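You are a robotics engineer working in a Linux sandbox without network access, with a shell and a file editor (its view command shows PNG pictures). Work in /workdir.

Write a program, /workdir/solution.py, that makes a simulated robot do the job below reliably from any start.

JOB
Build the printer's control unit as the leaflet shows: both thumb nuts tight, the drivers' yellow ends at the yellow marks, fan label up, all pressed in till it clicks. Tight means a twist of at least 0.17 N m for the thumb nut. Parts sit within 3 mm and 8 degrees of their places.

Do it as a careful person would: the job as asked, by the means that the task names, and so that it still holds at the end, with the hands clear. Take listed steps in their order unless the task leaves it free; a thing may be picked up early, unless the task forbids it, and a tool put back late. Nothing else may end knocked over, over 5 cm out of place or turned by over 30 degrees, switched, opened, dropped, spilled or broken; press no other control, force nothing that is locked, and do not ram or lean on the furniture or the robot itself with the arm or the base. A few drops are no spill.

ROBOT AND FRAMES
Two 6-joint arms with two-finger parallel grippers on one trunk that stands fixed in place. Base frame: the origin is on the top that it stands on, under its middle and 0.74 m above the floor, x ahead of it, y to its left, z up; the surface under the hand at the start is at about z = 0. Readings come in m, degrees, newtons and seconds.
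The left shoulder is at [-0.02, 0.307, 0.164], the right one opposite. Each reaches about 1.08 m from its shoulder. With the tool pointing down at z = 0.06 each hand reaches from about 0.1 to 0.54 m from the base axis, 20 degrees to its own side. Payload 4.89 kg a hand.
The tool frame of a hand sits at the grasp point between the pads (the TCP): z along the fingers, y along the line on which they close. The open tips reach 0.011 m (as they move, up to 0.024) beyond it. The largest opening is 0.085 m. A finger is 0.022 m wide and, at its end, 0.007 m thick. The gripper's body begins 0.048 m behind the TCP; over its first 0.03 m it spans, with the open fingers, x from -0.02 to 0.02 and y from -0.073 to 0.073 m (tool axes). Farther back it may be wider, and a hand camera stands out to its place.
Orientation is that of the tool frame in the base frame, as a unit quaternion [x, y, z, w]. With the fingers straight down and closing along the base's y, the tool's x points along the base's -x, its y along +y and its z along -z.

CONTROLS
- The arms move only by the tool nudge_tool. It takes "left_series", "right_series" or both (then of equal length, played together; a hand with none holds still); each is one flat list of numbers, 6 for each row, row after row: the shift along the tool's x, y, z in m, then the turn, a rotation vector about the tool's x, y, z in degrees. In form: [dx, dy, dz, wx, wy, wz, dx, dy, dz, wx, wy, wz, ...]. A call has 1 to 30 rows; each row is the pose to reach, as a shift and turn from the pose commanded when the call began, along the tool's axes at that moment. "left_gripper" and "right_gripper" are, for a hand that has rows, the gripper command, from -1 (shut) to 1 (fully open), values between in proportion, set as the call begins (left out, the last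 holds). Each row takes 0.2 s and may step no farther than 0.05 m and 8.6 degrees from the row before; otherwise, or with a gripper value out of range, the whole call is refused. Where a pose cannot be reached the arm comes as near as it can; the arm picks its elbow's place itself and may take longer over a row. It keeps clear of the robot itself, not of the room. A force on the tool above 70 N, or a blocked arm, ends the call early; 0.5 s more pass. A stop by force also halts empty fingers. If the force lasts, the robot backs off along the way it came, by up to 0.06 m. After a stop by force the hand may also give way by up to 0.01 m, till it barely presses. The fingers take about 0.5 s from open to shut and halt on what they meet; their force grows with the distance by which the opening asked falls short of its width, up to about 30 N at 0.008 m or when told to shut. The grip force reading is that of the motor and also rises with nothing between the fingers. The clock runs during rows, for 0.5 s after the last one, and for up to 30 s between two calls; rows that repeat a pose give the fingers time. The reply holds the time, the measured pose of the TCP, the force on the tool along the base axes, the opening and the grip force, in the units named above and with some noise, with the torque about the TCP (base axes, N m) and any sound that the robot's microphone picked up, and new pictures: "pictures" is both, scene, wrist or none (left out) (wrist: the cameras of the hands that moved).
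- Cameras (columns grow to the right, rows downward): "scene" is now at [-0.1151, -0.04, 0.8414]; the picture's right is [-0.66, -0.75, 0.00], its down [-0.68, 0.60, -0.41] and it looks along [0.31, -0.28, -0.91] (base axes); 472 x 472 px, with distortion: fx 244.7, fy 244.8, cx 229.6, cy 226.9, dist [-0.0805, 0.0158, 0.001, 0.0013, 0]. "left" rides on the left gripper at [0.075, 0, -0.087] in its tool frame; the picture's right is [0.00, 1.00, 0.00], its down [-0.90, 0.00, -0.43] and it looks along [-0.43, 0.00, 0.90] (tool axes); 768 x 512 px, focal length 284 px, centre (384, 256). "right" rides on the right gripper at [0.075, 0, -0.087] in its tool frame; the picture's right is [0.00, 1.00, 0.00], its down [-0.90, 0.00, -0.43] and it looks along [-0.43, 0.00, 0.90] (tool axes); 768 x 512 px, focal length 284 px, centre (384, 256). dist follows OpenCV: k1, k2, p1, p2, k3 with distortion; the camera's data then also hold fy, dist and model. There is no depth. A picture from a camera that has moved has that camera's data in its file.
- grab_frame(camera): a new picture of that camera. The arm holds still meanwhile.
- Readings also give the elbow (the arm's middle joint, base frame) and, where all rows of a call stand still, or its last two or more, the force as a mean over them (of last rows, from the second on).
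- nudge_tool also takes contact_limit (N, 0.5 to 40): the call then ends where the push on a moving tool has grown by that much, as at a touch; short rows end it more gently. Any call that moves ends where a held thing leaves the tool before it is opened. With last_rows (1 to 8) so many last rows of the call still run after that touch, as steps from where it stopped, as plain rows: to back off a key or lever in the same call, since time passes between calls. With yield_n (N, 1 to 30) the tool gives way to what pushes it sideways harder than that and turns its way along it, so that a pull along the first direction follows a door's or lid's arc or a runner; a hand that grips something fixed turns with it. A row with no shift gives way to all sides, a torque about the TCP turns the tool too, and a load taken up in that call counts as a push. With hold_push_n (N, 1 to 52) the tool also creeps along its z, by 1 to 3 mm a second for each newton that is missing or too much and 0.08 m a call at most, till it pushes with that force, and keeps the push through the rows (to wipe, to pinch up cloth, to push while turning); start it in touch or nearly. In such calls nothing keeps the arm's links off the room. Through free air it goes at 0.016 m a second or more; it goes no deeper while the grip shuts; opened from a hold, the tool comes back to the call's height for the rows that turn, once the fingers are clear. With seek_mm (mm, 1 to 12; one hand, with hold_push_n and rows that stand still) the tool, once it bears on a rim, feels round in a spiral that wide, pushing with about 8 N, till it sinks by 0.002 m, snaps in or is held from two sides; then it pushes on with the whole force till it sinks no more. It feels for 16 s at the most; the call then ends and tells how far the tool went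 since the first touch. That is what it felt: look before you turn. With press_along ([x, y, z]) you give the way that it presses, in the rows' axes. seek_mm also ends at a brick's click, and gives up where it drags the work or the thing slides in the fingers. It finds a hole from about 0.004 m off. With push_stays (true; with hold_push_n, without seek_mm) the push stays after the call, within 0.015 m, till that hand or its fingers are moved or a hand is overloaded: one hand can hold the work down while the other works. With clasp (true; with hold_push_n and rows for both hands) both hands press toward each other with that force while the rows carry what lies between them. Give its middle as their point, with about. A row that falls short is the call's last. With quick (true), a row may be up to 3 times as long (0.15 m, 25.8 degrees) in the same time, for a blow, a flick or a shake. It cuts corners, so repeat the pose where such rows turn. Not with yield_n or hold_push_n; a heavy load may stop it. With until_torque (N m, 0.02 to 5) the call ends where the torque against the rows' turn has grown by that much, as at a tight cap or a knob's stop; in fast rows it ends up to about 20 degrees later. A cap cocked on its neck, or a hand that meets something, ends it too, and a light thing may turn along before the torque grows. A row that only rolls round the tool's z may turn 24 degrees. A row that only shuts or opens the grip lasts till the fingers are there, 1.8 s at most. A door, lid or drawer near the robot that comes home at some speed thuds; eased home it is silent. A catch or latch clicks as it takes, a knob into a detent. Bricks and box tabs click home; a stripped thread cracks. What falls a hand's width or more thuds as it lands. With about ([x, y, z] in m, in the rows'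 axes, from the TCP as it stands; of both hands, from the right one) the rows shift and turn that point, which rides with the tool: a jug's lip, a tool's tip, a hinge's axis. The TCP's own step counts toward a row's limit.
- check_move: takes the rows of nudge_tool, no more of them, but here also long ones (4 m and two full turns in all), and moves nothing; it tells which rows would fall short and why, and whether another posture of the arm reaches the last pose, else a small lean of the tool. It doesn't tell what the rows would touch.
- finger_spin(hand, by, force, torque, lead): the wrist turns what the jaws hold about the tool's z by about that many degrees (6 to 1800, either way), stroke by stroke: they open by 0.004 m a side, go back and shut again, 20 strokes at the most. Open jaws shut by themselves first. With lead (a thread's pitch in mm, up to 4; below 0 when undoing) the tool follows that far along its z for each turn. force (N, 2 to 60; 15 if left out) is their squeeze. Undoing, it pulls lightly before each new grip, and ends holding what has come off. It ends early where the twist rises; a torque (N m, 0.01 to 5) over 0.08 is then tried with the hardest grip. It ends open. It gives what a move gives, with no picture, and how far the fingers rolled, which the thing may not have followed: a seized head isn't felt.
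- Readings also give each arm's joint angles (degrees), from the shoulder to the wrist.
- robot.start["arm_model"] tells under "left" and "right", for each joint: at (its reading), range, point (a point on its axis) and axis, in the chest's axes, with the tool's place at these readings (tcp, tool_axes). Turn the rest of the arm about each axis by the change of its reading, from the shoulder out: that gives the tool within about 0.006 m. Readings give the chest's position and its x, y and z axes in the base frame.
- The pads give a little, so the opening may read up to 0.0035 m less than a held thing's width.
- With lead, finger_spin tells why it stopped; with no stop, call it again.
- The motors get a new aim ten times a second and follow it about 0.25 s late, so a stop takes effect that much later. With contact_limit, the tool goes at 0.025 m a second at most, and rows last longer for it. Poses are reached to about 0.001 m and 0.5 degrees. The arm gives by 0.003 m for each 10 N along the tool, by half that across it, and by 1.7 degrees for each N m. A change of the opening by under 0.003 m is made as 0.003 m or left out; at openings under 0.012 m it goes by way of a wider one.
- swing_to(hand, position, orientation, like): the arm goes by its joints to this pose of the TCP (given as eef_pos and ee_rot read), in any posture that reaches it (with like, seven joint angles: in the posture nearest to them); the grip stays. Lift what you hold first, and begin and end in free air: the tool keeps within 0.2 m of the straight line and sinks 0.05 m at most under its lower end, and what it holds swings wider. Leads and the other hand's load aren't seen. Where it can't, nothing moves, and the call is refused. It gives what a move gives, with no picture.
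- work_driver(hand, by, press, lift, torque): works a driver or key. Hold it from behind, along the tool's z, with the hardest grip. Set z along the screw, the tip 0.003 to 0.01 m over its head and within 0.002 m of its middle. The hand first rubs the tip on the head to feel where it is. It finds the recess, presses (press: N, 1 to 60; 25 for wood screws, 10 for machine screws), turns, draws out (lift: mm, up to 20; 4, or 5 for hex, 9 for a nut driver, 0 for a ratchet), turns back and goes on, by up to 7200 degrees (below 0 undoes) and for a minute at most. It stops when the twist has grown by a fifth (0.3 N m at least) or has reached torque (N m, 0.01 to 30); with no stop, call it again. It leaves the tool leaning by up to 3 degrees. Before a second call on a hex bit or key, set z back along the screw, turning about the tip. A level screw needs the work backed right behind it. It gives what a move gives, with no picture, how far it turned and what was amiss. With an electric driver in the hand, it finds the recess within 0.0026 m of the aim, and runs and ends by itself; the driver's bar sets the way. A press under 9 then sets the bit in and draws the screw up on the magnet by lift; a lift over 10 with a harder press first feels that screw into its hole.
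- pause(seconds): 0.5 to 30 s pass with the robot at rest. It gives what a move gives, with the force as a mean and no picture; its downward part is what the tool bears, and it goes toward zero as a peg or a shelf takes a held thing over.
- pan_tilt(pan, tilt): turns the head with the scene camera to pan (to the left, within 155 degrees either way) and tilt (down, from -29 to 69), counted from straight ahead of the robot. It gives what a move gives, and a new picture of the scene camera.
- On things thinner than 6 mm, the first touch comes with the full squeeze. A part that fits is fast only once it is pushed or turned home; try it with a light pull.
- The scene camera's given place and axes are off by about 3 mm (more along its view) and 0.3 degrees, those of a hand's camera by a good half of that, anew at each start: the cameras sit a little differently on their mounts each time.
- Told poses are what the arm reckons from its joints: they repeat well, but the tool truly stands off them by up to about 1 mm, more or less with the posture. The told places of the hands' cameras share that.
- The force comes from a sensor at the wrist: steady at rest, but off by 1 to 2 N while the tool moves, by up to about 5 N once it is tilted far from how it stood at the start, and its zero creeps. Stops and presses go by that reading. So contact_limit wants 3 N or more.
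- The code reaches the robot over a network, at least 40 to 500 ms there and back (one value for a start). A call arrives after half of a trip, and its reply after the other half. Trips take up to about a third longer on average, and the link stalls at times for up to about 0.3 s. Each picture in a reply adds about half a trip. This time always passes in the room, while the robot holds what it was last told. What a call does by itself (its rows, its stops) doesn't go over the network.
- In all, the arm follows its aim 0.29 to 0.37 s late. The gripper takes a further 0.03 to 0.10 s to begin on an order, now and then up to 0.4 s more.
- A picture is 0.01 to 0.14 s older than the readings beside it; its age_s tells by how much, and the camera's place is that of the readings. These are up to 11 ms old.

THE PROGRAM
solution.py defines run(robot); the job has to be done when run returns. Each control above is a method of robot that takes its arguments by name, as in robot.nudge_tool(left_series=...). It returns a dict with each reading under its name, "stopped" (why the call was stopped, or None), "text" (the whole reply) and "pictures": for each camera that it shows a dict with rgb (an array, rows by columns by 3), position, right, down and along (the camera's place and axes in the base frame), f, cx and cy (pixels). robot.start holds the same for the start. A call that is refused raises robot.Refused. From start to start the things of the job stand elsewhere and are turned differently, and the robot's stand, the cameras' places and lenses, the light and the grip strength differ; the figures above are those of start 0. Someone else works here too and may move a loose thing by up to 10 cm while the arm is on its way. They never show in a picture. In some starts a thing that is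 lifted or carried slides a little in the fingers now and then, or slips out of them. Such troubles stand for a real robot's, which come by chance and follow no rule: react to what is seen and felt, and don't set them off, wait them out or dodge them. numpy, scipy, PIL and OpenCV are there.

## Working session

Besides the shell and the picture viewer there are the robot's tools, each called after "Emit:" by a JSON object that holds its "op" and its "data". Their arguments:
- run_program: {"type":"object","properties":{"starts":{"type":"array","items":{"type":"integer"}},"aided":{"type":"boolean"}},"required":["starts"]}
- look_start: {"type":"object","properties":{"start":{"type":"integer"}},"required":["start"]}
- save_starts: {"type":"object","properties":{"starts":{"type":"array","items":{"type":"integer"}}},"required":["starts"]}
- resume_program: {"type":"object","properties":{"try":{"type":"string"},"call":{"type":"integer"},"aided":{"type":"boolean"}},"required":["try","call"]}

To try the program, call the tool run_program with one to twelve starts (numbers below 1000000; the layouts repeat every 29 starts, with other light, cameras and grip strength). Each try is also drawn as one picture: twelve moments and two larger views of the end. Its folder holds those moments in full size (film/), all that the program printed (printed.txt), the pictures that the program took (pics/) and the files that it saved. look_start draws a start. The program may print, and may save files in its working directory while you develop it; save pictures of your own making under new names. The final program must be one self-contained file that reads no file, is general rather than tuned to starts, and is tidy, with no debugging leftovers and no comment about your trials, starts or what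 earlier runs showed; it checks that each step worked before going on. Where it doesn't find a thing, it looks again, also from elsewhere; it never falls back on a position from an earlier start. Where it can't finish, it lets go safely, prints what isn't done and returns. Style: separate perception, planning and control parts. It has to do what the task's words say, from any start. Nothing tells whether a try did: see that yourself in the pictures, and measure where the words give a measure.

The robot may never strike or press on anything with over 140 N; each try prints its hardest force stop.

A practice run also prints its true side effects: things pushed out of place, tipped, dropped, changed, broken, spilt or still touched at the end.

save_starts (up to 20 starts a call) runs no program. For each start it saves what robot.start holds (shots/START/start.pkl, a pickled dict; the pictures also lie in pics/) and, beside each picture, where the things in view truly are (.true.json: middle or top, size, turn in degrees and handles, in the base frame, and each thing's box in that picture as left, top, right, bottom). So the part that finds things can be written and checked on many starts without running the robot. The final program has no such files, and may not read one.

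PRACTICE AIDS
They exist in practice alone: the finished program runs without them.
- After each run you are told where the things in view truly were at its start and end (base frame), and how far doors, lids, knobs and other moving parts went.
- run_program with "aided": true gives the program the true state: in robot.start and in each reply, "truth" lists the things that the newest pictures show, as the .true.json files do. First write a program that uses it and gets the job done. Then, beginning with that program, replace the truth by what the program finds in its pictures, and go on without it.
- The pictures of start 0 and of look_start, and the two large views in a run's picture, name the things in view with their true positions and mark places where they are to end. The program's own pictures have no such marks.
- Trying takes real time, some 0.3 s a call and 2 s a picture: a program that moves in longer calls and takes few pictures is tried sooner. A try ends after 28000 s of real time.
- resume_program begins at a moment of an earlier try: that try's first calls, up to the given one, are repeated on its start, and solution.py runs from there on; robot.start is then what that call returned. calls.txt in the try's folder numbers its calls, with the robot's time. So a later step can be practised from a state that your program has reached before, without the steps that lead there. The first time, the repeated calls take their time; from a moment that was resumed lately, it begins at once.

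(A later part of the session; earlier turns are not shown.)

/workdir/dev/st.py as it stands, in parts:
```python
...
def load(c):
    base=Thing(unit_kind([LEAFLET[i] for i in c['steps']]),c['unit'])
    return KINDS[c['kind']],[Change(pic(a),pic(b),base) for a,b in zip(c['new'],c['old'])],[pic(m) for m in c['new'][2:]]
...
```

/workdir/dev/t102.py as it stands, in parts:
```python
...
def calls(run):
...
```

Emit:
{"op": "run_program", "data": {"starts": [2000,2003,2006,2009,2012,2015,2018,2021,2024,2027]}}

```text
start 2000: the program ran to its end; ended at 1867 s after 622 calls; force stops 0; side effects: none; picture: runs/030_start2000/film.png
truly, at the start (base frame, m): controller chassis middle [0.219, -0.086, 0.02], turned -90.0 degrees; control board middle [0.136, 0.236, 0.014], turned -85.0 degrees; stepper driver middle [0.084, -0.185, 0.007], turned 42.0 degrees; stepper driver middle [0.089, -0.279, 0.007], turned -112.0 degrees; stepper driver middle [0.235, -0.386, 0.007], turned -173.0 degrees; stepper driver middle [0.266, -0.277, 0.007], turned 169.0 degrees; stepper driver middle [0.191, -0.438, 0.007], turned 55.0 degrees; terminal block middle [0.391, -0.353, 0.007], turned -159.0 degrees; terminal block middle [0.38, -0.312, 0.007], turned -15.0 degrees; terminal block middle [0.317, -0.325, 0.007], turned 111.0 degrees; blade fuse middle [0.474, 0.282, 0.003], turned -61.0 degrees; blade fuse middle [0.448, 0.223, 0.003], turned 14.0 degrees; relay middle [0.514, 0.22, 0.008], turned -60.0 degrees; radio module middle [0.325, 0.256, 0.009], turned 97.0 degrees; thumb nut middle [0.361, 0.0, 0.009], turned -10.0 degrees; thumb nut middle [0.418, 0.019, 0.009], turned -39.0 degrees
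truly, at the end (base frame, m): controller chassis middle [0.217, -0.085, 0.02], turned -89.0 degrees; control board middle [0.217, -0.036, 0.028], turned -89.0 degrees; stepper driver middle [0.248, -0.06, 0.03], turned -89.0 degrees; stepper driver middle [0.249, -0.089, 0.03], turned -89.0 degrees; stepper driver middle [0.247, 0.029, 0.03], turned -89.0 degrees; stepper driver middle [0.247, -0.001, 0.03], turned -90.0 degrees; terminal block middle [0.18, 0.01, 0.027], turned -89.0 degrees; blade fuse middle [0.183, -0.098, 0.027], turned -89.0 degrees; relay middle [0.214, 0.016, 0.03], turned -89.0 degrees; radio module middle [0.216, -0.088, 0.037], turned -89.0 degrees; thumb nut middle [0.172, 0.042, 0.025], turned -153.0 degrees; thumb nut middle [0.261, -0.112, 0.025], turned -161.0 degrees; fan bridge middle [0.216, -0.035, 0.039], turned -89.0 degrees; board fan middle [0.216, -0.035, 0.068], turned 91.0 degrees; fuse stand middle [0.353, 0.132, 0.006], turned -90.0 degrees; control unit leaflet middle [0.572, -0.063, 0.133], turned -88.0 degrees
driver: the driver is not where it was
The control unit is built.

start 2003: the program ran to its end; ended at 1654 s after 552 calls; force stops 0; side effects: none; picture: runs/030_start2003/film.png
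truly, at the start (base frame, m): controller chassis middle [0.308, -0.548, 0.02], turned -94.0 degrees; control board middle [0.189, -0.249, 0.014], turned 66.0 degrees; stepper driver middle [0.225, -0.77, 0.007], turned -111.0 degrees; stepper driver middle [0.227, -0.838, 0.007], turned -9.0 degrees; stepper driver middle [0.16, -0.769, 0.007], turned 34.0 degrees; stepper driver middle [0.326, -0.737, 0.007], turned -165.0 degrees; stepper driver middle [0.267, -0.746, 0.007], turned 173.0 degrees; terminal block middle [0.115, -0.724, 0.007], turned 111.0 degrees; terminal block middle [0.426, -0.609, 0.007], turned 147.0 degrees; terminal block middle [0.509, -0.888, 0.007], turned 21.0 degrees; blade fuse middle [0.08, -0.539, 0.003], turned 90.0 degrees; blade fuse middle [0.428, -0.465, 0.003], turned 99.0 degrees; relay middle [0.377, -0.241, 0.008], turned -116.0 degrees; radio module middle [0.335, -0.331, 0.009], turned 92.0 degrees; thumb nut middle [0.469, -0.501, 0.009], turned 162.0 degrees; thumb nut middle [0.487, -0.436, 0.009], turned 125.0 degrees
truly, at the end (base frame, m): controller chassis middle [0.306, -0.547, 0.02], turned -94.0 degrees; control board middle [0.31, -0.498, 0.028], turned -94.0 degrees; stepper driver middle [0.338, -0.553, 0.03], turned -94.0 degrees; stepper driver middle [0.345, -0.436, 0.03], turned -93.0 degrees; stepper driver middle [0.343, -0.465, 0.03], turned -93.0 degrees; stepper driver middle [0.34, -0.524, 0.03], turned -94.0 degrees; terminal block middle [0.275, -0.478, 0.027], turned 86.0 degrees; terminal block middle [0.277, -0.449, 0.027], turned 86.0 degrees; blade fuse middle [0.274, -0.534, 0.027], turned -94.0 degrees; blade fuse middle [0.273, -0.557, 0.027], turned -94.0 degrees; relay middle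 [0.312, -0.446, 0.03], turned -94.0 degrees; radio module middle [0.305, -0.549, 0.037], turned -94.0 degrees; thumb nut middle [0.271, -0.417, 0.025], turned 27.0 degrees; thumb nut middle [0.348, -0.578, 0.025], turned -55.0 degrees; fan bridge middle [0.309, -0.497, 0.039], turned -94.0 degrees; board fan middle [0.309, -0.497, 0.068], turned 86.0 degrees
The control unit is built.

start 2006: the program ran to its end; ended at 1802 s after 606 calls; force stops 0; side effects: none; picture: runs/030_start2006/film.png
truly, at the start (base frame, m): controller chassis middle [0.273, -0.094, 0.02], turned -90.0 degrees; control board middle [0.131, 0.222, 0.014], turned -104.0 degrees; stepper driver middle [0.129, -0.262, 0.007], turned 3.0 degrees; terminal block middle [0.12, -0.14, 0.007], turned 32.0 degrees; terminal block middle [0.404, -0.253, 0.007], turned -175.0 degrees; blade fuse middle [0.33, 0.247, 0.003], turned -95.0 degrees; relay middle [0.143, 0.043, 0.008], turned 72.0 degrees; radio module middle [0.445, 0.242, 0.009], turned 131.0 degrees; thumb nut middle [0.39, -0.063, 0.009], turned -42.0 degrees; thumb nut middle [0.432, 0.034, 0.009], turned -109.0 degrees; fan bridge middle [0.401, -0.366, 0.026], turned -50.0 degrees; board fan middle [0.428, -0.148, 0.008], turned -69.0 degrees; control unit leaflet middle [0.596, -0.168, 0.133], turned -90.0 degrees; fuse stand middle [0.353, 0.131, 0.006], turned -90.0 degrees
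truly, at the end (base frame, m): controller chassis middle [0.272, -0.092, 0.02], turned -90.0 degrees; control board middle [0.272, -0.042, 0.028], turned -89.0 degrees; stepper driver middle [0.303, -0.096, 0.03], turned -90.0 degrees; stepper driver middle [0.303, -0.067, 0.03], turned -90.0 degrees; stepper driver middle [0.302, 0.022, 0.03], turned -90.0 degrees; stepper driver middle [0.302, -0.008, 0.03], turned -90.0 degrees; terminal block middle [0.235, 0.003, 0.027], turned -90.0 degrees; blade fuse middle [0.238, -0.105, 0.027], turned -89.0 degrees; relay middle [0.269, 0.01, 0.029], turned -90.0 degrees; radio module middle [0.27, -0.094, 0.036], turned -90.0 degrees; thumb nut middle [0.316, -0.12, 0.025], turned -167.0 degrees; thumb nut middle [0.229, 0.035, 0.025], turned 128.0 degrees; fan bridge middle [0.272, -0.042, 0.039], turned -90.0 degrees; board fan middle [0.272, -0.042, 0.068], turned -179.0 degrees; fuse stand middle [0.353, 0.131, 0.006], turned -90.0 degrees; control unit leaflet middle [0.596, -0.168, 0.133], turned -90.0 degrees
driver: the left arm did not get there (None)
The control unit is built.

start 2009: the program ran to its end; ended at 1748 s after 612 calls; force stops 0; side effects: none; picture: runs/030_start2009/film.png
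truly, at the start (base frame, m): controller chassis middle [0.314, -0.146, 0.02], turned -92.0 degrees; control board middle [0.327, 0.232, 0.014], turned -24.0 degrees; stepper driver middle [0.131, -0.229, 0.007], turned -104.0 degrees; stepper driver middle [0.298, -0.471, 0.007], turned -98.0 degrees; stepper driver middle [0.423, -0.325, 0.007], turned 109.0 degrees; stepper driver middle [0.348, -0.394, 0.007], turned 112.0 degrees; terminal block middle [0.254, -0.455, 0.007], turned 148.0 degrees; terminal block middle [0.404, -0.395, 0.007], turned 113.0 degrees; blade fuse middle [0.491, -0.008, 0.003], turned 178.0 degrees; blade fuse middle [0.132, -0.116, 0.003], turned 92.0 degrees; relay middle [0.267, 0.053, 0.008], turned -81.0 degrees; radio module middle [0.191, 0.002, 0.009], turned 106.0 degrees; thumb nut middle [0.491, -0.104, 0.009], turned 95.0 degrees; thumb nut middle [0.427, -0.01, 0.009], turned 107.0 degrees; fan bridge middle [0.512, -0.447, 0.026], turned 52.0 degrees; board fan middle [0.457, -0.217, 0.008], turned -111.0 degrees
truly, at the end (base frame, m): controller chassis middle [0.312, -0.145, 0.02], turned -91.0 degrees; control board middle [0.314, -0.096, 0.028], turned -91.0 degrees; stepper driver middle [0.344, -0.15, 0.03], turned -91.0 degrees; stepper driver middle [0.344, -0.121, 0.03], turned -91.0 degrees; stepper driver middle [0.345, -0.062, 0.03], turned -91.0 degrees; stepper driver middle [0.346, -0.032, 0.03], turned -91.0 degrees; terminal block middle [0.278, -0.049, 0.028], turned -91.0 degrees; blade fuse middle [0.278, -0.157, 0.027], turned -91.0 degrees; relay middle [0.312, -0.044, 0.029], turned -91.0 degrees; radio module middle [0.311, -0.148, 0.037], turned -91.0 degrees; thumb nut middle [0.355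, -0.174, 0.025], turned -20.0 degrees; thumb nut middle [0.272, -0.017, 0.025], turned 1.0 degrees; fan bridge middle [0.313, -0.095, 0.039], turned -91.0 degrees; board fan middle [0.313, -0.095, 0.068], turned 89.0 degrees; fuse stand middle [0.403, 0.081, 0.006], turned -90.0 degrees; control unit leaflet middle [0.638, -0.072, 0.133], turned -92.0 degrees
radio: no radio is in sight and within reach
The control unit is built.

start 2012: the program ran to its end; ended at 1705 s after 603 calls; force stops 0; side effects: none; picture: runs/030_start2012/film.png
truly, at the start (base frame, m): controller chassis middle [0.195, -0.107, 0.02], turned 96.0 degrees; control board middle [0.17, 0.259, 0.014], turned 159.0 degrees; stepper driver middle [0.201, -0.356, 0.007], turned -37.0 degrees; stepper driver middle [0.242, -0.309, 0.007], turned 173.0 degrees; stepper driver middle [0.192, -0.448, 0.007], turned 154.0 degrees; stepper driver middle [0.274, -0.397, 0.012], turned -122.0 degrees; stepper driver middle [0.258, -0.352, 0.007], turned 30.0 degrees; terminal block middle [0.408, -0.037, 0.007], turned -84.0 degrees; terminal block middle [0.357, -0.413, 0.007], turned 66.0 degrees; terminal block middle [0.482, -0.162, 0.007], turned 153.0 degrees; blade fuse middle [0.527, 0.196, 0.003], turned -89.0 degrees; blade fuse middle [0.291, -0.302, 0.003], turned 57.0 degrees; relay middle [0.481, 0.188, 0.008], turned 62.0 degrees; radio module middle [0.341, 0.002, 0.009], turned -109.0 degrees; thumb nut middle [0.455, -0.019, 0.009], turned 69.0 degrees; thumb nut middle [0.478, 0.094, 0.009], turned -133.0 degrees
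truly, at the end (base frame, m): controller chassis middle [0.193, -0.107, 0.02], turned 95.0 degrees; control board middle [0.198, -0.157, 0.028], turned 95.0 degrees; stepper driver middle [0.163, -0.106, 0.03], turned 95.0 degrees; stepper driver middle [0.165, -0.135, 0.03], turned 95.0 degrees; stepper driver middle [0.173, -0.223, 0.03], turned 95.0 degrees; stepper driver middle [0.17, -0.194, 0.03], turned 95.0 degrees; terminal block middle [0.238, -0.2, 0.027], turned 95.0 degrees; blade fuse middle [0.227, -0.092, 0.027], turned 95.0 degrees; relay middle [0.205, -0.209, 0.029], turned 95.0 degrees; radio module middle [0.196, -0.105, 0.036], turned 95.0 degrees; thumb nut middle [0.148, -0.083, 0.025], turned 132.0 degrees; thumb nut middle [0.247, -0.231, 0.025], turned -101.0 degrees; fan bridge middle [0.198, -0.157, 0.039], turned 95.0 degrees; board fan middle [0.198, -0.157, 0.068], turned -175.0 degrees; fuse stand middle [0.403, 0.08, 0.006], turned -90.0 degrees; control unit leaflet middle [0.651, -0.137, 0.133], turned -90.0 degrees
The control unit is built.

start 2015: the program ran to its end; ended at 1661 s after 574 calls; force stops 0; side effects: none; picture: runs/030_start2015/film.png
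truly, at the start (base frame, m): controller chassis middle [0.323, -0.444, 0.02], turned -90.0 degrees; control board middle [0.23, -0.177, 0.014], turned 128.0 degrees; stepper driver middle [0.181, -0.631, 0.007], turned -1.0 degrees; stepper driver middle [0.287, -0.638, 0.007], turned 3.0 degrees; stepper driver middle [0.385, -0.669, 0.007], turned 82.0 degrees; stepper driver middle [0.258, -0.749, 0.012], turned -62.0 degrees; terminal block middle [0.521, -0.73, 0.007], turned -149.0 degrees; terminal block middle [0.238, -0.691, 0.007], turned 27.0 degrees; blade fuse middle [0.499, -0.18, 0.003], turned 98.0 degrees; blade fuse middle [0.526, -0.132, 0.003], turned -66.0 degrees; relay middle [0.445, -0.102, 0.008], turned 28.0 degrees; radio module middle [0.505, -0.358, 0.009], turned 92.0 degrees; thumb nut middle [0.504, -0.405, 0.009], turned -136.0 degrees; thumb nut middle [0.484, -0.273, 0.009], turned 152.0 degrees; fan bridge middle [0.454, -0.654, 0.032], turned 3.0 degrees; board fan middle [0.487, -0.5, 0.008], turned 4.0 degrees
truly, at the end (base frame, m): controller chassis middle [0.32, -0.442, 0.02], turned -88.0 degrees; control board middle [0.318, -0.392, 0.028], turned -89.0 degrees; stepper driver middle [0.349, -0.357, 0.03], turned -89.0 degrees; stepper driver middle [0.349, -0.387, 0.03], turned -89.0 degrees; stepper driver middle [0.351, -0.446, 0.03], turned -89.0 degrees; stepper driver middle [0.35, -0.416, 0.03], turned -89.0 degrees; stepper driver middle [0.348, -0.328, 0.03], turned -89.0 degrees; terminal block middle [0.282, -0.376, 0.027], turned 91.0 degrees; terminal block middle [0.283, -0.405, 0.029], turned 92.0 degrees; terminal block middle [0.282, -0.347, 0.027], turned -89.0 degrees; blade fuse middle [0.285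, -0.432, 0.027], turned -89.0 degrees; blade fuse middle [0.286, -0.455, 0.027], turned 91.0 degrees; relay middle [0.316, -0.34, 0.029], turned -89.0 degrees; radio module middle [0.318, -0.444, 0.037], turned -89.0 degrees; thumb nut middle [0.273, -0.315, 0.025], turned 81.0 degrees; thumb nut middle [0.363, -0.469, 0.025], turned -66.0 degrees
The control unit is built.

start 2018: the program ran to its end; ended at 1898 s after 661 calls; force stops 1, the hardest at 70 N; side effects: none; picture: runs/030_start2018/film.png
truly, at the start (base frame, m): controller chassis middle [0.256, -0.099, 0.02], turned -90.0 degrees; control board middle [0.165, 0.183, 0.014], turned -59.0 degrees; stepper driver middle [0.117, -0.254, 0.007], turned 113.0 degrees; stepper driver middle [0.051, -0.26, 0.007], turned -79.0 degrees; terminal block middle [0.346, -0.42, 0.007], turned -30.0 degrees; terminal block middle [0.458, -0.415, 0.007], turned 175.0 degrees; terminal block middle [0.492, -0.269, 0.007], turned -154.0 degrees; blade fuse middle [0.282, 0.246, 0.003], turned 1.0 degrees; relay middle [0.426, 0.172, 0.008], turned 10.0 degrees; radio module middle [0.359, 0.267, 0.009], turned 12.0 degrees; thumb nut middle [0.372, -0.044, 0.009], turned 127.0 degrees; thumb nut middle [0.421, 0.069, 0.009], turned -34.0 degrees; fan bridge middle [0.372, -0.325, 0.026], turned -83.0 degrees; board fan middle [0.403, -0.231, 0.008], turned 121.0 degrees; control unit leaflet middle [0.598, -0.01, 0.133], turned -90.0 degrees; fuse stand middle [0.353, 0.131, 0.006], turned -90.0 degrees
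truly, at the end (base frame, m): controller chassis middle [0.254, -0.098, 0.02], turned -89.0 degrees; control board middle [0.254, -0.048, 0.028], turned -89.0 degrees; stepper driver middle [0.285, -0.072, 0.03], turned -89.0 degrees; stepper driver middle [0.285, -0.102, 0.03], turned -89.0 degrees; stepper driver middle [0.284, -0.013, 0.03], turned -89.0 degrees; stepper driver middle [0.283, 0.016, 0.03], turned -89.0 degrees; terminal block middle [0.217, -0.003, 0.027], turned -89.0 degrees; blade fuse middle [0.22, -0.111, 0.027], turned -89.0 degrees; relay middle [0.251, 0.004, 0.03], turned -89.0 degrees; radio module middle [0.253, -0.1, 0.036], turned -89.0 degrees; thumb nut middle [0.209, 0.029, 0.025], turned -6.0 degrees; thumb nut middle [0.297, -0.125, 0.025], turned -149.0 degrees; fan bridge middle [0.253, -0.048, 0.039], turned -89.0 degrees; board fan middle [0.253, -0.048, 0.068], turned 1.0 degrees; fuse stand middle [0.353, 0.13, 0.006], turned -90.0 degrees; control unit leaflet middle [0.604, -0.11, 0.133], turned -90.0 degrees
relay: the left arm did not get there (stopped in row 13 (left hand): the force on the tool passed its limit at 70 N (the readings are from after the stop); the commanded pose is now the measured one)
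The control unit is built.

start 2021: the program ran to its end; ended at 1887 s after 675 calls; force stops 0; side effects: none; picture: runs/030_start2021/film.png
truly, at the start (base frame, m): controller chassis middle [0.259, -0.101, 0.02], turned -75.0 degrees; control board middle [0.172, 0.207, 0.014], turned 125.0 degrees; stepper driver middle [0.291, -0.324, 0.012], turned -80.0 degrees; stepper driver middle [0.116, -0.25, 0.007], turned 177.0 degrees; stepper driver middle [0.184, -0.345, 0.007], turned 104.0 degrees; stepper driver middle [0.34, -0.375, 0.007], turned -61.0 degrees; stepper driver middle [0.317, -0.434, 0.007], turned -164.0 degrees; terminal block middle [0.398, -0.331, 0.007], turned 80.0 degrees; terminal block middle [0.472, -0.42, 0.007], turned 39.0 degrees; terminal block middle [0.454, -0.231, 0.007], turned -134.0 degrees; blade fuse middle [0.43, -0.275, 0.003], turned -51.0 degrees; blade fuse middle [0.367, 0.265, 0.003], turned -158.0 degrees; relay middle [0.452, 0.214, 0.008], turned 68.0 degrees; radio module middle [0.484, 0.114, 0.009], turned 127.0 degrees; thumb nut middle [0.513, -0.064, 0.009], turned 132.0 degrees; thumb nut middle [0.435, 0.021, 0.009], turned 178.0 degrees
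truly, at the end (base frame, m): controller chassis middle [0.258, -0.1, 0.02], turned -74.0 degrees; control board middle [0.245, -0.051, 0.028], turned -74.0 degrees; stepper driver middle [0.257, 0.019, 0.03], turned -74.0 degrees; stepper driver middle [0.281, -0.067, 0.03], turned -74.0 degrees; stepper driver middle [0.289, -0.095, 0.03], turned -74.0 degrees; stepper driver middle [0.265, -0.01, 0.03], turned -74.0 degrees; terminal block middle [0.197, -0.017, 0.027], turned -74.0 degrees; blade fuse middle [0.228, -0.12, 0.028], turned -74.0 degrees; relay middle [0.229, -0.002, 0.029], turned -74.0 degrees; radio module middle [0.257, -0.102, 0.037], turned -74.0 degrees; thumb nut middle [0.307, -0.115, 0.025], turned 32.0 degrees; thumb nut middle [0.182, 0.012, 0.025], turned 12.0 degrees; fan bridge middle [0.245, -0.051, 0.039], turned -74.0 degrees; board fan middle [0.245, -0.051, 0.068], turned 106.0 degrees; control unit leaflet middle [0.642, -0.064, 0.133], turned -90.0 degrees
red fuse: the left arm did not get there (stopped in row 5 (left hand): the held thing left the tool; the commanded pose is now the measured one)
blue fuse: the left arm did not get there (stopped in row 3 (left hand): the held thing left the tool; the commanded pose is now the measured one)
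The control unit is built.

start 2024: the program ran to its end; ended at 1716 s after 608 calls; force stops 0; side effects: none; picture: runs/030_start2024/film.png
truly, at the start (base frame, m): controller chassis middle [0.306, -0.539, 0.02], turned -93.0 degrees; control board middle [0.235, -0.274, 0.014], turned 16.0 degrees; stepper driver middle [0.174, -0.638, 0.007], turned 22.0 degrees; stepper driver middle [0.117, -0.657, 0.007], turned 63.0 degrees; stepper driver middle [0.121, -0.856, 0.007], turned -150.0 degrees; stepper driver middle [0.264, -0.747, 0.007], turned -77.0 degrees; stepper driver middle [0.376, -0.85, 0.007], turned -20.0 degrees; terminal block middle [0.578, -0.79, 0.007], turned -129.0 degrees; terminal block middle [0.315, -0.807, 0.007], turned 168.0 degrees; blade fuse middle [0.438, -0.192, 0.003], turned 64.0 degrees; blade fuse middle [0.289, -0.145, 0.003], turned 33.0 degrees; relay middle [0.35, -0.089, 0.008], turned -70.0 degrees; radio module middle [0.449, -0.397, 0.009], turned -76.0 degrees; thumb nut middle [0.473, -0.558, 0.009], turned -70.0 degrees; thumb nut middle [0.428, -0.504, 0.009], turned 93.0 degrees; fan bridge middle [0.468, -0.749, 0.032], turned 0.0 degrees
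truly, at the end (base frame, m): controller chassis middle [0.304, -0.537, 0.02], turned -92.0 degrees; control board middle [0.306, -0.487, 0.028], turned -92.0 degrees; stepper driver middle [0.339, -0.424, 0.03], turned -92.0 degrees; stepper driver middle [0.336, -0.513, 0.03], turned -92.0 degrees; stepper driver middle [0.335, -0.542, 0.03], turned -92.0 degrees; stepper driver middle [0.338, -0.454, 0.03], turned -92.0 degrees; stepper driver middle [0.337, -0.483, 0.03], turned -92.0 degrees; terminal block middle [0.272, -0.44, 0.028], turned 88.0 degrees; terminal block middle [0.27, -0.498, 0.028], turned -93.0 degrees; terminal block middle [0.271, -0.469, 0.028], turned -92.0 degrees; blade fuse middle [0.271, -0.525, 0.027], turned 88.0 degrees; blade fuse middle [0.269, -0.548, 0.027], turned -92.0 degrees; relay middle [0.306, -0.435, 0.03], turned 88.0 degrees; radio module middle [0.303, -0.539, 0.037], turned -92.0 degrees; thumb nut middle [0.346, -0.567, 0.025], turned 109.0 degrees; thumb nut middle [0.266, -0.408, 0.025], turned -12.0 degrees
radio: no radio is in sight and within reach
terminal block: no terminal block is in sight and within reach
The control unit is built.

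start 2027: the program ran to its end; ended at 1944 s after 672 calls; force stops 0; side effects: none; picture: runs/030_start2027/film.png
truly, at the start (base frame, m): controller chassis middle [0.276, -0.361, 0.02], turned -90.0 degrees; control board middle [0.178, -0.095, 0.014], turned -155.0 degrees; stepper driver middle [0.189, -0.537, 0.007], turned 82.0 degrees; stepper driver middle [0.321, -0.547, 0.007], turned 176.0 degrees; stepper driver middle [0.176, -0.7, 0.007], turned 162.0 degrees; stepper driver middle [0.346, -0.664, 0.007], turned -80.0 degrees; stepper driver middle [0.2, -0.631, 0.007], turned 111.0 degrees; terminal block middle [0.439, -0.504, 0.007], turned 94.0 degrees; terminal block middle [0.335, -0.748, 0.007], turned 86.0 degrees; terminal block middle [0.371, -0.594, 0.007], turned -18.0 degrees; blade fuse middle [0.442, -0.59, 0.003], turned 87.0 degrees; blade fuse middle [0.553, -0.007, 0.003], turned 132.0 degrees; relay middle [0.486, -0.29, 0.008], turned -146.0 degrees; radio module middle [0.464, -0.132, 0.009], turned -63.0 degrees; thumb nut middle [0.423, -0.451, 0.009], turned 107.0 degrees; thumb nut middle [0.427, -0.325, 0.009], turned 162.0 degrees
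truly, at the end (base frame, m): controller chassis middle [0.274, -0.36, 0.02], turned -89.0 degrees; control board middle [0.274, -0.31, 0.028], turned -90.0 degrees; stepper driver middle [0.305, -0.334, 0.03], turned -89.0 degrees; stepper driver middle [0.305, -0.275, 0.03], turned -89.0 degrees; stepper driver middle [0.305, -0.304, 0.03], turned -89.0 degrees; stepper driver middle [0.304, -0.245, 0.03], turned -89.0 degrees; stepper driver middle [0.305, -0.363, 0.03], turned -89.0 degrees; terminal block middle [0.237, -0.264, 0.028], turned 91.0 degrees; terminal block middle [0.238, -0.322, 0.028], turned -89.0 degrees; terminal block middle [0.238, -0.293, 0.028], turned 91.0 degrees; blade fuse middle [0.24, -0.349, 0.027], turned -90.0 degrees; blade fuse middle [0.24, -0.372, 0.028], turned -90.0 degrees; relay middle [0.271, -0.258, 0.029], turned -90.0 degrees; radio module middle [0.272, -0.362, 0.036], turned -90.0 degrees; thumb nut middle [0.317, -0.387, 0.025], turned -54.0 degrees; thumb nut middle [0.23, -0.232, 0.025], turned 37.0 degrees
driver: the right arm did not get there (stopped in row 5 (right hand): the held thing left the tool; the commanded pose is now the measured one)
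driver: no driver is in sight and within reach
fan bridge: no fan bridge is in sight and within reach
fan bridge: the fan bridge is not in the fingers as it should be
The control unit is built.
```

```bash
cd /workdir; ls runs/030_start2015; head -5 runs/030_start2015/calls.txt | cut -c1-300; for d in runs/030_start*; do echo $d snaps $(grep -c "snap" $d/calls.txt) torque $(grep -c "rose to the torque" $d/calls.txt) leant $(grep -c "leant" $d/calls.txt) thud $(grep -c thud $d/calls.txt); done; grep -n "70 N" runs/030_start2018/calls.txt | cut -c1-400; python - <<'E'
import cv2,glob,numpy as np
ims=[]
for d in sorted(glob.glob('/workdir/runs/030_start*')):
    im=cv2.imread(d+'/film.png'); print(d,im.shape,sorted(glob.glob(d+'/pics/*.png'))[-1])
E
```

```text
calls.txt
film
film.png
pics
printed.txt
solution.py
1 5.1 s nudge_tool
2 6.9 s nudge_tool
3 9.8 s nudge_tool
4 13.0 s nudge_tool
5 17.2 s nudge_tool
runs/030_start2000 snaps 0 torque 0 leant 0 thud 0
runs/030_start2003 snaps 0 torque 0 leant 0 thud 0
runs/030_start2006 snaps 0 torque 0 leant 0 thud 0
runs/030_start2009 snaps 0 torque 0 leant 0 thud 0
runs/030_start2012 snaps 0 torque 0 leant 0 thud 0
runs/030_start2015 snaps 0 torque 0 leant 0 thud 0
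runs/030_start2018 snaps 0 torque 0 leant 0 thud 0
runs/030_start2021 snaps 0 torque 0 leant 0 thud 0
runs/030_start2024 snaps 0 torque 0 leant 0 thud 0
runs/030_start2027 snaps 0 torque 0 leant 0 thud 0
/workdir/runs/030_start2000 (1000, 1280, 3) /workdir/runs/030_start2000/pics/661_left.png
/workdir/runs/030_start2003 (1000, 1280, 3) /workdir/runs/030_start2003/pics/595_right.png
/workdir/runs/030_start2006 (1000, 1280, 3) /workdir/runs/030_start2006/pics/647_left.png
/workdir/runs/030_start2009 (1000, 1280, 3) /workdir/runs/030_start2009/pics/653_left.png
/workdir/runs/030_start2012 (1000, 1280, 3) /workdir/runs/030_start2012/pics/647_left.png
/workdir/runs/030_start2015 (1000, 1280, 3) /workdir/runs/030_start2015/pics/616_right.png
/workdir/runs/030_start2018 (1000, 1280, 3) /workdir/runs/030_start2018/pics/701_left.png
/workdir/runs/030_start2021 (1000, 1280, 3) /workdir/runs/030_start2021/pics/718_left.png
/workdir/runs/030_start2024 (1000, 1280, 3) /workdir/runs/030_start2024/pics/651_right.png
/workdir/runs/030_start2027 (1000, 1280, 3) /workdir/runs/030_start2027/pics/715_right.png
```

View /workdir/runs/030_start2018/film.png

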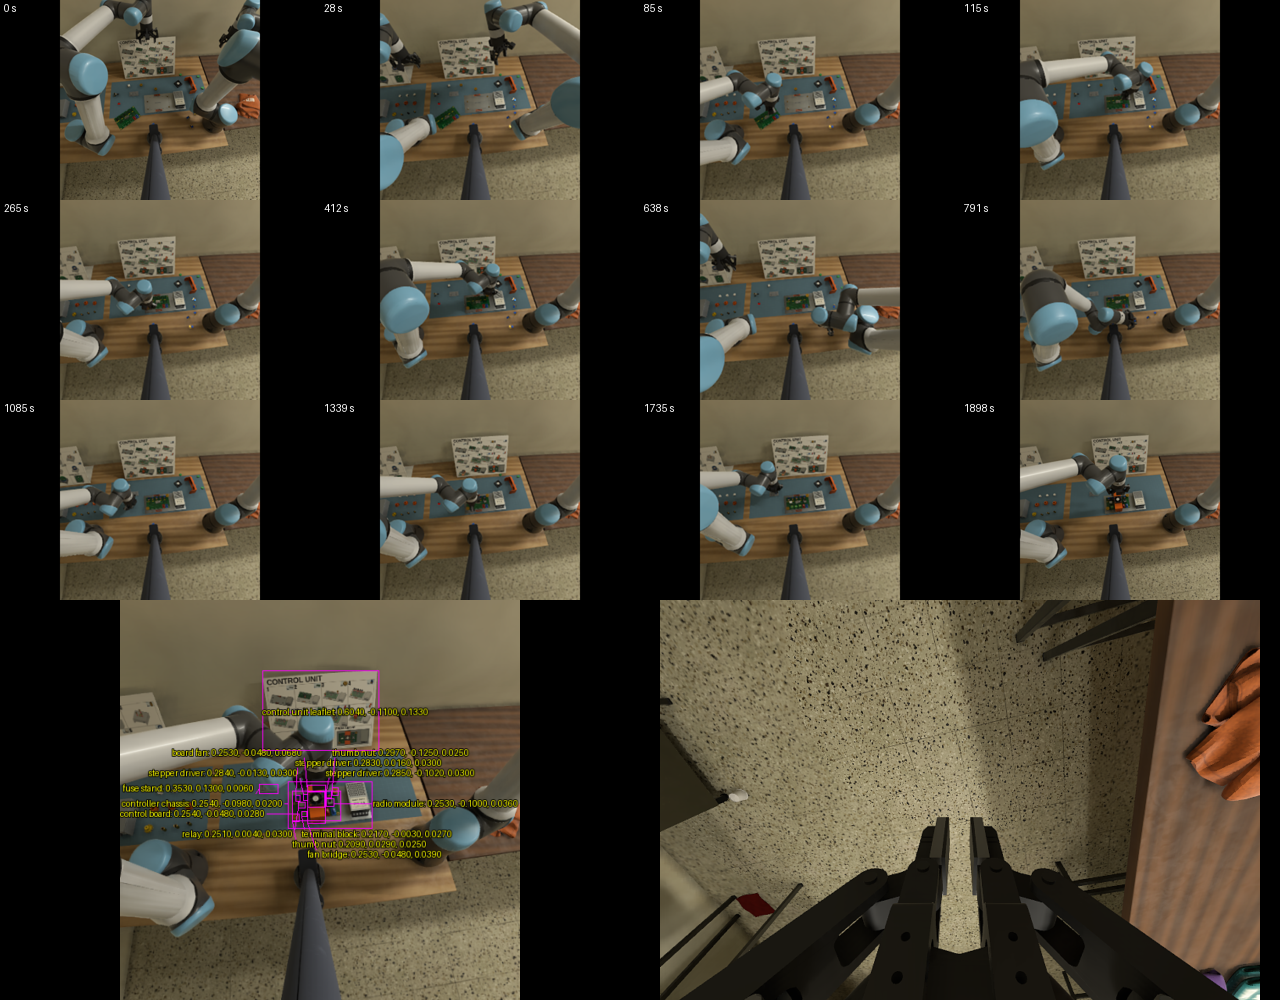

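```bash
cd /workdir; wc -l runs/030_start2015/calls.txt; python - <<'E'
import json,glob,numpy as np
for run,lo,hi in (('030_start2015',330,500),('030_start2018',370,450)):
    P={}
    for f in glob.glob(f'/workdir/runs/{run}/pics/*.json'):
        n=int(f.split('/')[-1].split('_')[0]); d=json.load(open(f)); P[n]=(f.split('_')[-1][0],np.round(d['position'],3).tolist())
    L=[l.split() for l in open(f'/workdir/runs/{run}/calls.txt')]
    print(run,sorted(P)[:12],list(d))
    print(' '.join(f"{l[0]}:{float(l[1])-float(p[1]):.1f}{l[3][0] if l[3]!='nudge_tool' else ''}" for p,l in zip(L,L[1:]) if lo<=int(l[0])<=hi))
    print([(n,*P[n]) for n in sorted(P) if lo<=n<=hi+30])
E
ls runs/030_start2018/film; grep -A1 -h "feed terminal" runs/029_start*/log.txt | grep -v "^--" | cut -c1-130 | head -24
```

```text
574 runs/030_start2015/calls.txt
030_start2015 [0, 3, 4, 5, 7, 10, 12, 13, 15, 16, 18, 20] ['position', 'right', 'down', 'along', 'f', 'cx', 'cy', 'age_s']
330:3.7 331:2.6 332:2.1 333:2.0 334:2.7 335:1.0 336:1.2 337:1.0 338:1.9 339:1.0 340:1.7 341:1.6 342:1.5 343:3.4 344:2.6 345:4.7 346:3.5 347:1.5c 348:2.3 349:2.7 350:2.3 351:1.2 352:1.4 353:4.1 354:3.6 355:1.6 356:1.7 357:1.6 358:0.5c 359:1.5 360:3.6 361:2.7 362:2.5 363:1.2 364:1.4 365:4.3 366:3.0 367:2.9 368:2.6 369:1.7 370:1.2 371:1.3 372:1.6 373:2.3 374:2.0 375:3.1 376:1.9c 377:2.8 378:2.2 379:2.2 380:1.3 381:1.4 382:2.5 383:3.5 384:1.8 385:1.2 386:1.6 387:0.8c 388:1.4 389:3.5 390:2.2 391:2.7 392:2.3 393:1.2 394:1.4 395:3.5 396:3.6 397:1.6 398:1.2 399:1.6 400:0.6c 401:1.5 402:3.4 403:3.6 404:2.7 405:2.5 406:1.2 407:1.4 408:3.9 409:3.9 410:3.4 411:3.4 412:2.3 413:1.3 414:1.0 415:1.8 416:1.2 417:1.3 418:1.6 419:1.8 420:2.0 421:4.5 422:1.8c 423:3.7 424:3.6 425:2.3 426:1.2 427:1.4 428:4.3 429:3.6 430:1.9 431:1.4 432:1.6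 433:0.8c 434:1.4 435:3.2 436:2.7 437:2.5 438:1.2 439:1.4 440:3.7 441:3.0 442:2.6 443:3.2 444:2.4 445:1.6 446:1.4 447:1.2 448:1.3 449:1.6 450:1.5 451:1.8 452:2.0 453:3.3 454:5.9 455:3.9 456:0.1c 457:3.7 458:2.2 459:2.4 460:1.2 461:1.4 462:2.5 463:3.5 464:2.0 465:1.2 466:1.6 467:0.6c 468:1.5 469:2.0 470:2.6 471:3.0 472:2.2 473:1.2 474:1.4 475:3.5 476:3.1 477:2.1 478:3.0 479:1.2 480:1.6 481:0.8c 482:1.5 483:3.0 484:2.0 485:2.4 486:1.2 487:1.4 488:3.7 489:1.8 490:3.1 491:2.6 492:1.6 493:2.6 494:1.2 495:2.6 496:1.7 497:1.6 498:1.5 499:2.1 500:2.9
[(331, 'r', [0.466, -0.42, 0.164]), (337, 'r', [0.394, -0.442, 0.179]), (338, 'r', [0.392, -0.442, 0.156]), (348, 'r', [0.319, -0.386, 0.283]), (349, 'r', [0.318, -0.499, 0.284]), (350, 'r', [0.429, -0.071, 0.154]), (354, 'l', [0.473, -0.156, 0.184]), (359, 'l', [0.336, 0.015, 0.098]), (367, 'l', [0.337, -0.136, 0.161]), (372, 'l', [0.314, -0.266, 0.176]), (373, 'l', [0.315, -0.266, 0.154]), (385, 'l', [0.307, -0.447, 0.288]), (386, 'l', [0.217, -0.38, 0.259]), (388, 'r', [0.239, -0.657, 0.153]), (390, 'r', [0.266, -0.745, 0.184]), (396, 'r', [0.06, -0.692, 0.097]), (403, 'r', [0.163, -0.609, 0.181]), (408, 'r', [0.283, -0.381, 0.198]), (409, 'r', [0.282, -0.381, 0.176]), (416, 'r', [0.32, -0.457, 0.29]), (417, 'r', [0.321, -0.565, 0.259]), (418, 'r', [0.494, -0.746, 0.155]), (420, 'r', [0.48, -0.662, 0.164]), (426, 'r', [0.349, -0.597, 0.169]), (434, 'r', [0.35, -0.633, 0.184]), (439, 'r', [0.258, -0.79, 0.081]), (447, 'r', [0.344, -0.683, 0.181]), (454, 'r', [0.283, -0.41, 0.198]), (455, 'r', [0.283, -0.408, 0.176]), (464, 'r', [0.32, -0.456, 0.29]), (465, 'r', [0.32, -0.565, 0.26]), (466, 'r', [0.553, -0.667, 0.154]), (468, 'r', [0.55, -0.785, 0.154]), (473, 'r', [0.573, -0.727, 0.196]), (480, 'r', [0.543, -0.721, 0.189]), (487,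 'r', [0.283, -0.406, 0.205]), (488, 'r', [0.283, -0.405, 0.182]), (497, 'r', [0.321, -0.457, 0.29]), (498, 'r', [0.321, -0.566, 0.259]), (499, 'r', [0.533, -0.178, 0.154]), (503, 'l', [0.509, -0.259, 0.154]), (508, 'l', [0.452, -0.26, 0.168]), (515, 'l', [0.387, -0.263, 0.153]), (516, 'l', [0.445, -0.272, 0.166]), (522, 'l', [0.403, -0.215, 0.196]), (523, 'l', [0.402, -0.214, 0.162]), (530, 'l', [0.327, -0.238, 0.166])]
030_start2018 [0, 4, 5, 6, 8, 11, 13, 14, 16, 17, 19, 21] ['position', 'right', 'down', 'along', 'f', 'cx', 'cy', 'age_s']
370:3.2 371:2.9 372:2.3 373:1.9 374:2.6 375:1.2 376:1.2 377:0.9 378:1.0 379:1.7 380:1.6 381:1.5 382:2.0 383:2.0 384:3.4 385:2.8c 386:1.8 387:2.3 388:2.4 389:1.2 390:1.4 391:2.3 392:3.5 393:2.0 394:1.2 395:1.6 396:5.8 397:0.2c 398:4.5 399:2.7 400:2.2 401:1.1 402:1.4 403:3.9 404:3.6 405:1.7 406:1.2 407:1.6 408:6.5 409:0.2c 410:4.4 411:2.2 412:2.4 413:1.2 414:1.4 415:3.2 416:3.0 417:2.4 418:2.7 419:1.8 420:1.2 421:1.7 422:1.6 423:2.1 424:1.9 425:3.5 426:5.2 427:2.6 428:0.3c 429:4.3 430:2.3 431:2.3 432:2.2 433:1.1 434:1.4 435:3.7 436:3.6 437:1.5 438:1.9 439:1.6 440:1.0c 441:1.4 442:3.5 443:3.8 444:2.3 445:2.2 446:1.2 447:1.4 448:3.4 449:2.8 450:2.9
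[(370, 'l', [0.27, -0.098, 0.284]), (371, 'l', [0.376, -0.1, 0.253]), (372, 'l', [0.36, 0.47, 0.155]), (373, 'l', [0.376, 0.411, 0.154]), (374, 'l', [0.401, 0.493, 0.158]), (375, 'l', [0.447, 0.449, 0.126]), (376, 'l', [0.605, -0.102, 0.219]), (378, 'l', [0.39, 0.045, 0.387]), (379, 'l', [0.091, 0.045, 0.388]), (380, 'l', [0.265, 0.186, 0.408]), (381, 'l', [0.437, 0.216, 0.408]), (384, 'r', [0.337, -0.186, 0.407]), (385, 'r', [0.336, -0.426, 0.408]), (386, 'r', [0.336, -0.626, 0.408]), (387, 'r', [0.436, -0.784, 0.408]), (388, 'r', [0.265, -0.815, 0.408]), (389, 'r', [0.248, -0.037, 0.215]), (390, 'r', [0.408, 0.201, 0.155]), (394, 'l', [0.434, 0.131, 0.211]), (399, 'l', [0.454, 0.299, 0.083]), (407, 'l', [0.38, 0.166, 0.161]), (412, 'l', [0.249, 0.077, 0.177]), (413, 'l', [0.25, 0.078, 0.154]), (424, 'l', [0.263, -0.086, 0.284]), (425, 'l', [0.316, 0.007, 0.253]), (426, 'l', [0.374, -0.406, 0.153]), (428, 'l', [0.381, -0.356, 0.154]), (433, 'l', [0.298, -0.361, 0.169]), (441, 'r', [0.298, -0.511, 0.18]), (446, 'r', [0.257, -0.17, 0.111]), (453, 'l', [0.184, -0.298, 0.162]), (458, 'l', [0.215, 0.072, 0.179]), (459, 'l', [0.216, 0.072, 0.154]), (467, 'l', [0.266, -0.085, 0.283]), (468, 'l', [0.318, 0.007, 0.253]), (469, 'l', [0.486, -0.43, 0.162]), (474, 'r', [0.46, -0.374, 0.203]), (479, 'r', [0.386, -0.57, 0.082])]
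00_0s.png
01_28s.png
02_85s.png
03_115s.png
04_265s.png
05_412s.png
06_638s.png
07_791s.png
08_1085s.png
09_1339s.png
10_1735s.png
11_1898s.png
[407 1276s] feed terminal block True short 0.0 calls 1 [ 0.1 -0.6  1.6] [-0.2  0.1 -0.2] tool [-0.1 -0.6 -0. ]
[410 1281s] press [16, 26, 36, 44] calls 2 click True moved [ 0.   0.3 -1.3] gap 0.0129
[452 1381s] feed terminal block True short 0.0 calls 1 [-0.  -0.4  1.7] [-0.2  0.  -0.3] tool [ 0.  -0.4 -0. ]
[455 1386s] press [16, 26, 36, 44] calls 2 click True moved [ 0.2 -0.3 -1. ] gap 0.0129
[486 1465s] feed terminal block True short 0.0 calls 1 [0.1 0.1 1.2] [0.2 0.2 0.1] tool [-0.1  0.1 -0. ]
[489 1470s] press [16, 26, 36, 44] calls 2 click True moved [-0.1 -0.5 -1.1] gap 0.0129
[576 1725s] feed terminal block True short 0.0 calls 1 [0.2 0.2 1.6] [ 0.1 -0.  -0.3] tool [-0.2  0.2 -0. ]
[579 1730s] press [16, 26, 36, 44] calls 2 click True moved [-0.5  0.3 -1.2] gap 0.0129
[619 1818s] feed terminal block True short 0.0 calls 1 [0.1 0.4 1.6] [ 0.1 -0.   0.2] tool [-0.1  0.4 -0. ]
[622 1823s] press [16, 26, 36, 44] calls 2 click True moved [-0.1 -0.1 -1.3] gap 0.0129
[653 1896s] feed terminal block True short 0.0 calls 1 [0.6 0.2 1.7] [-0.  -0.2 -0.1] tool [-0.6  0.2 -0. ]
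[656 1901s] press [16, 26, 36, 44] calls 2 click True moved [-0.2  0.  -1.3] gap 0.0129
[396 1428s] feed terminal block True short 0.0 calls 1 [ 0.3 -0.   1.5] [-0.1 -0.4  0.2] tool [ 0.5  0.3 -0. ]
[398 1432s] press [16, 26, 36, 44] calls 1 click True moved [-0.3 -0.2 -1.1] gap 0.0188
[468 1632s] feed terminal block True short 0.0 calls 1 [0.5 0.2 1.9] [ 0.2 -0.2 -0.1] tool [ 1.   0.2 -0. ]
[471 1636s] press [16, 26, 36, 44] calls 2 click True moved [-0.2 -0.1 -1.5] gap 0.0129
[499 1701s] feed terminal block True short 0.0 calls 1 [-0.3 -0.4  1.5] [-0.1  0.1 -0.2] tool [ 0.6  0.4 -0. ]
[501 1704s] press [16, 26, 36, 44] calls 1 click True moved [-0.1  0.3 -1.2] gap 0.0129
[416 1284s] feed terminal block True short 0.0 calls 1 [0.1 0.2 1.5] [ 0.1 -0.1 -0. ] tool [-0.1  0.2 -0. ]
[418 1286s] press [16, 26, 36, 44] calls 1 click True moved [-0.3 -0.4 -1.3] gap 0.0129
[449 1366s] feed terminal block True short 0.0 calls 1 [ 0.4 -0.1  1.3] [ 0.1 -0.2  0.1] tool [-0.4 -0.1 -0. ]
[452 1371s] press [16, 26, 36, 44] calls 2 click True moved [-0.2  0.4 -1. ] gap 0.0129
[495 1472s] feed terminal block True short 0.0 calls 1 [0.  0.1 1.7] [-0.2 -0.1  0. ] tool [-0.   0.1 -0. ]
[498 1477s] press [16, 26, 36, 44] calls 2 click True moved [-0.5  0.3 -1.2] gap 0.0129
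```

```bash
cd /workdir; grep -h "press \[24" runs/02[89]_start*/log.txt | grep -c "click True"; grep "press \[24" runs/02[89]_start*/log.txt | grep "click False" | cut -c1-150; python - <<'E'
import cv2,glob,json,numpy as np
def rd(run,n):
    f=glob.glob(f'/workdir/runs/{run}/pics/{n:03d}_*.png')[0]; im=cv2.resize(cv2.imread(f),(480,320)); cv2.putText(im,str(n),(4,18),0,0.6,(0,255,255),2); return im
ims=[rd('030_start2018',n) for n in (374,375,376,378,379,380)]
cv2.imwrite('/workdir/v/b.png',np.vstack([np.hstack(ims[:3]),np.hstack(ims[3:])]))
print(json.load(open(glob.glob('/workdir/runs/030_start2018/pics/376_*.json')[0])))
U={2000:(.216,-.035),2003:(.309,-.497),2006:(.272,-.042),2009:(.313,-.095),2012:(.198,-.157),2015:(.318,-.392),2018:(.253,-.048),2021:(.245,-.051),2024:(.306,-.487),2027:(.274,-.31)}
A,B=[],[]
def crop(f,c,half):
    d=json.load(open(f)); R=np.array([d['right'],d['down'],d['along']]); p=R@(np.array(c)-d['position']); u,v=d['f']*p[:2]/p[2]+(d['cx'],d['cy']); h=half*d['f']/p[2]; s=140/h
    return cv2.warpAffine(cv2.imread(f[:-5]+'.png'),np.array([[s,0,140-s*u],[0,s,140-s*v]]),(280,280),flags=cv2.INTER_CUBIC)
for s,c in U.items():
    F=sorted(glob.glob(f'/workdir/runs/030_start{s}/pics/*.json'),key=lambda f:int(f.split('/')[-1].split('_')[0]))
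    W=[f for f in F if 0.275<json.load(open(f))['position'][2]<0.295 and np.hypot(*(np.array(json.load(open(f))['position'][:2])-c))<0.12]
    a=crop(W[-2],(*c,0.03),0.095); cv2.putText(a,str(s),(4,18),0,0.6,(0,255,255),2); A.append(a)
    b=crop(F[-1],(*c,0.07),0.06); cv2.putText(b,str(s),(4,18),0,0.6,(0,255,255),2); B.append(b)
cv2.imwrite('/workdir/v/a.png',np.vstack([np.hstack(x) for x in (A[:5],A[5:],B[:5],B[5:])]))
E
```

```text
9
runs/028_start233/log.txt:[308 1176s] press [24, 36, 48] calls 3 click False moved [ 0.3 -0.4 -0.3] gap 0.0
{'position': [0.6051, -0.1019, 0.2194], 'right': [-0.7739, -0.6278, -0.0833], 'down': [-0.5712, 0.6352, 0.5198], 'along': [-0.2734, 0.4499, -0.8502], 'f': 284.2, 'cx': 384.0, 'cy': 256.0, 'age_s': 0.029}
```

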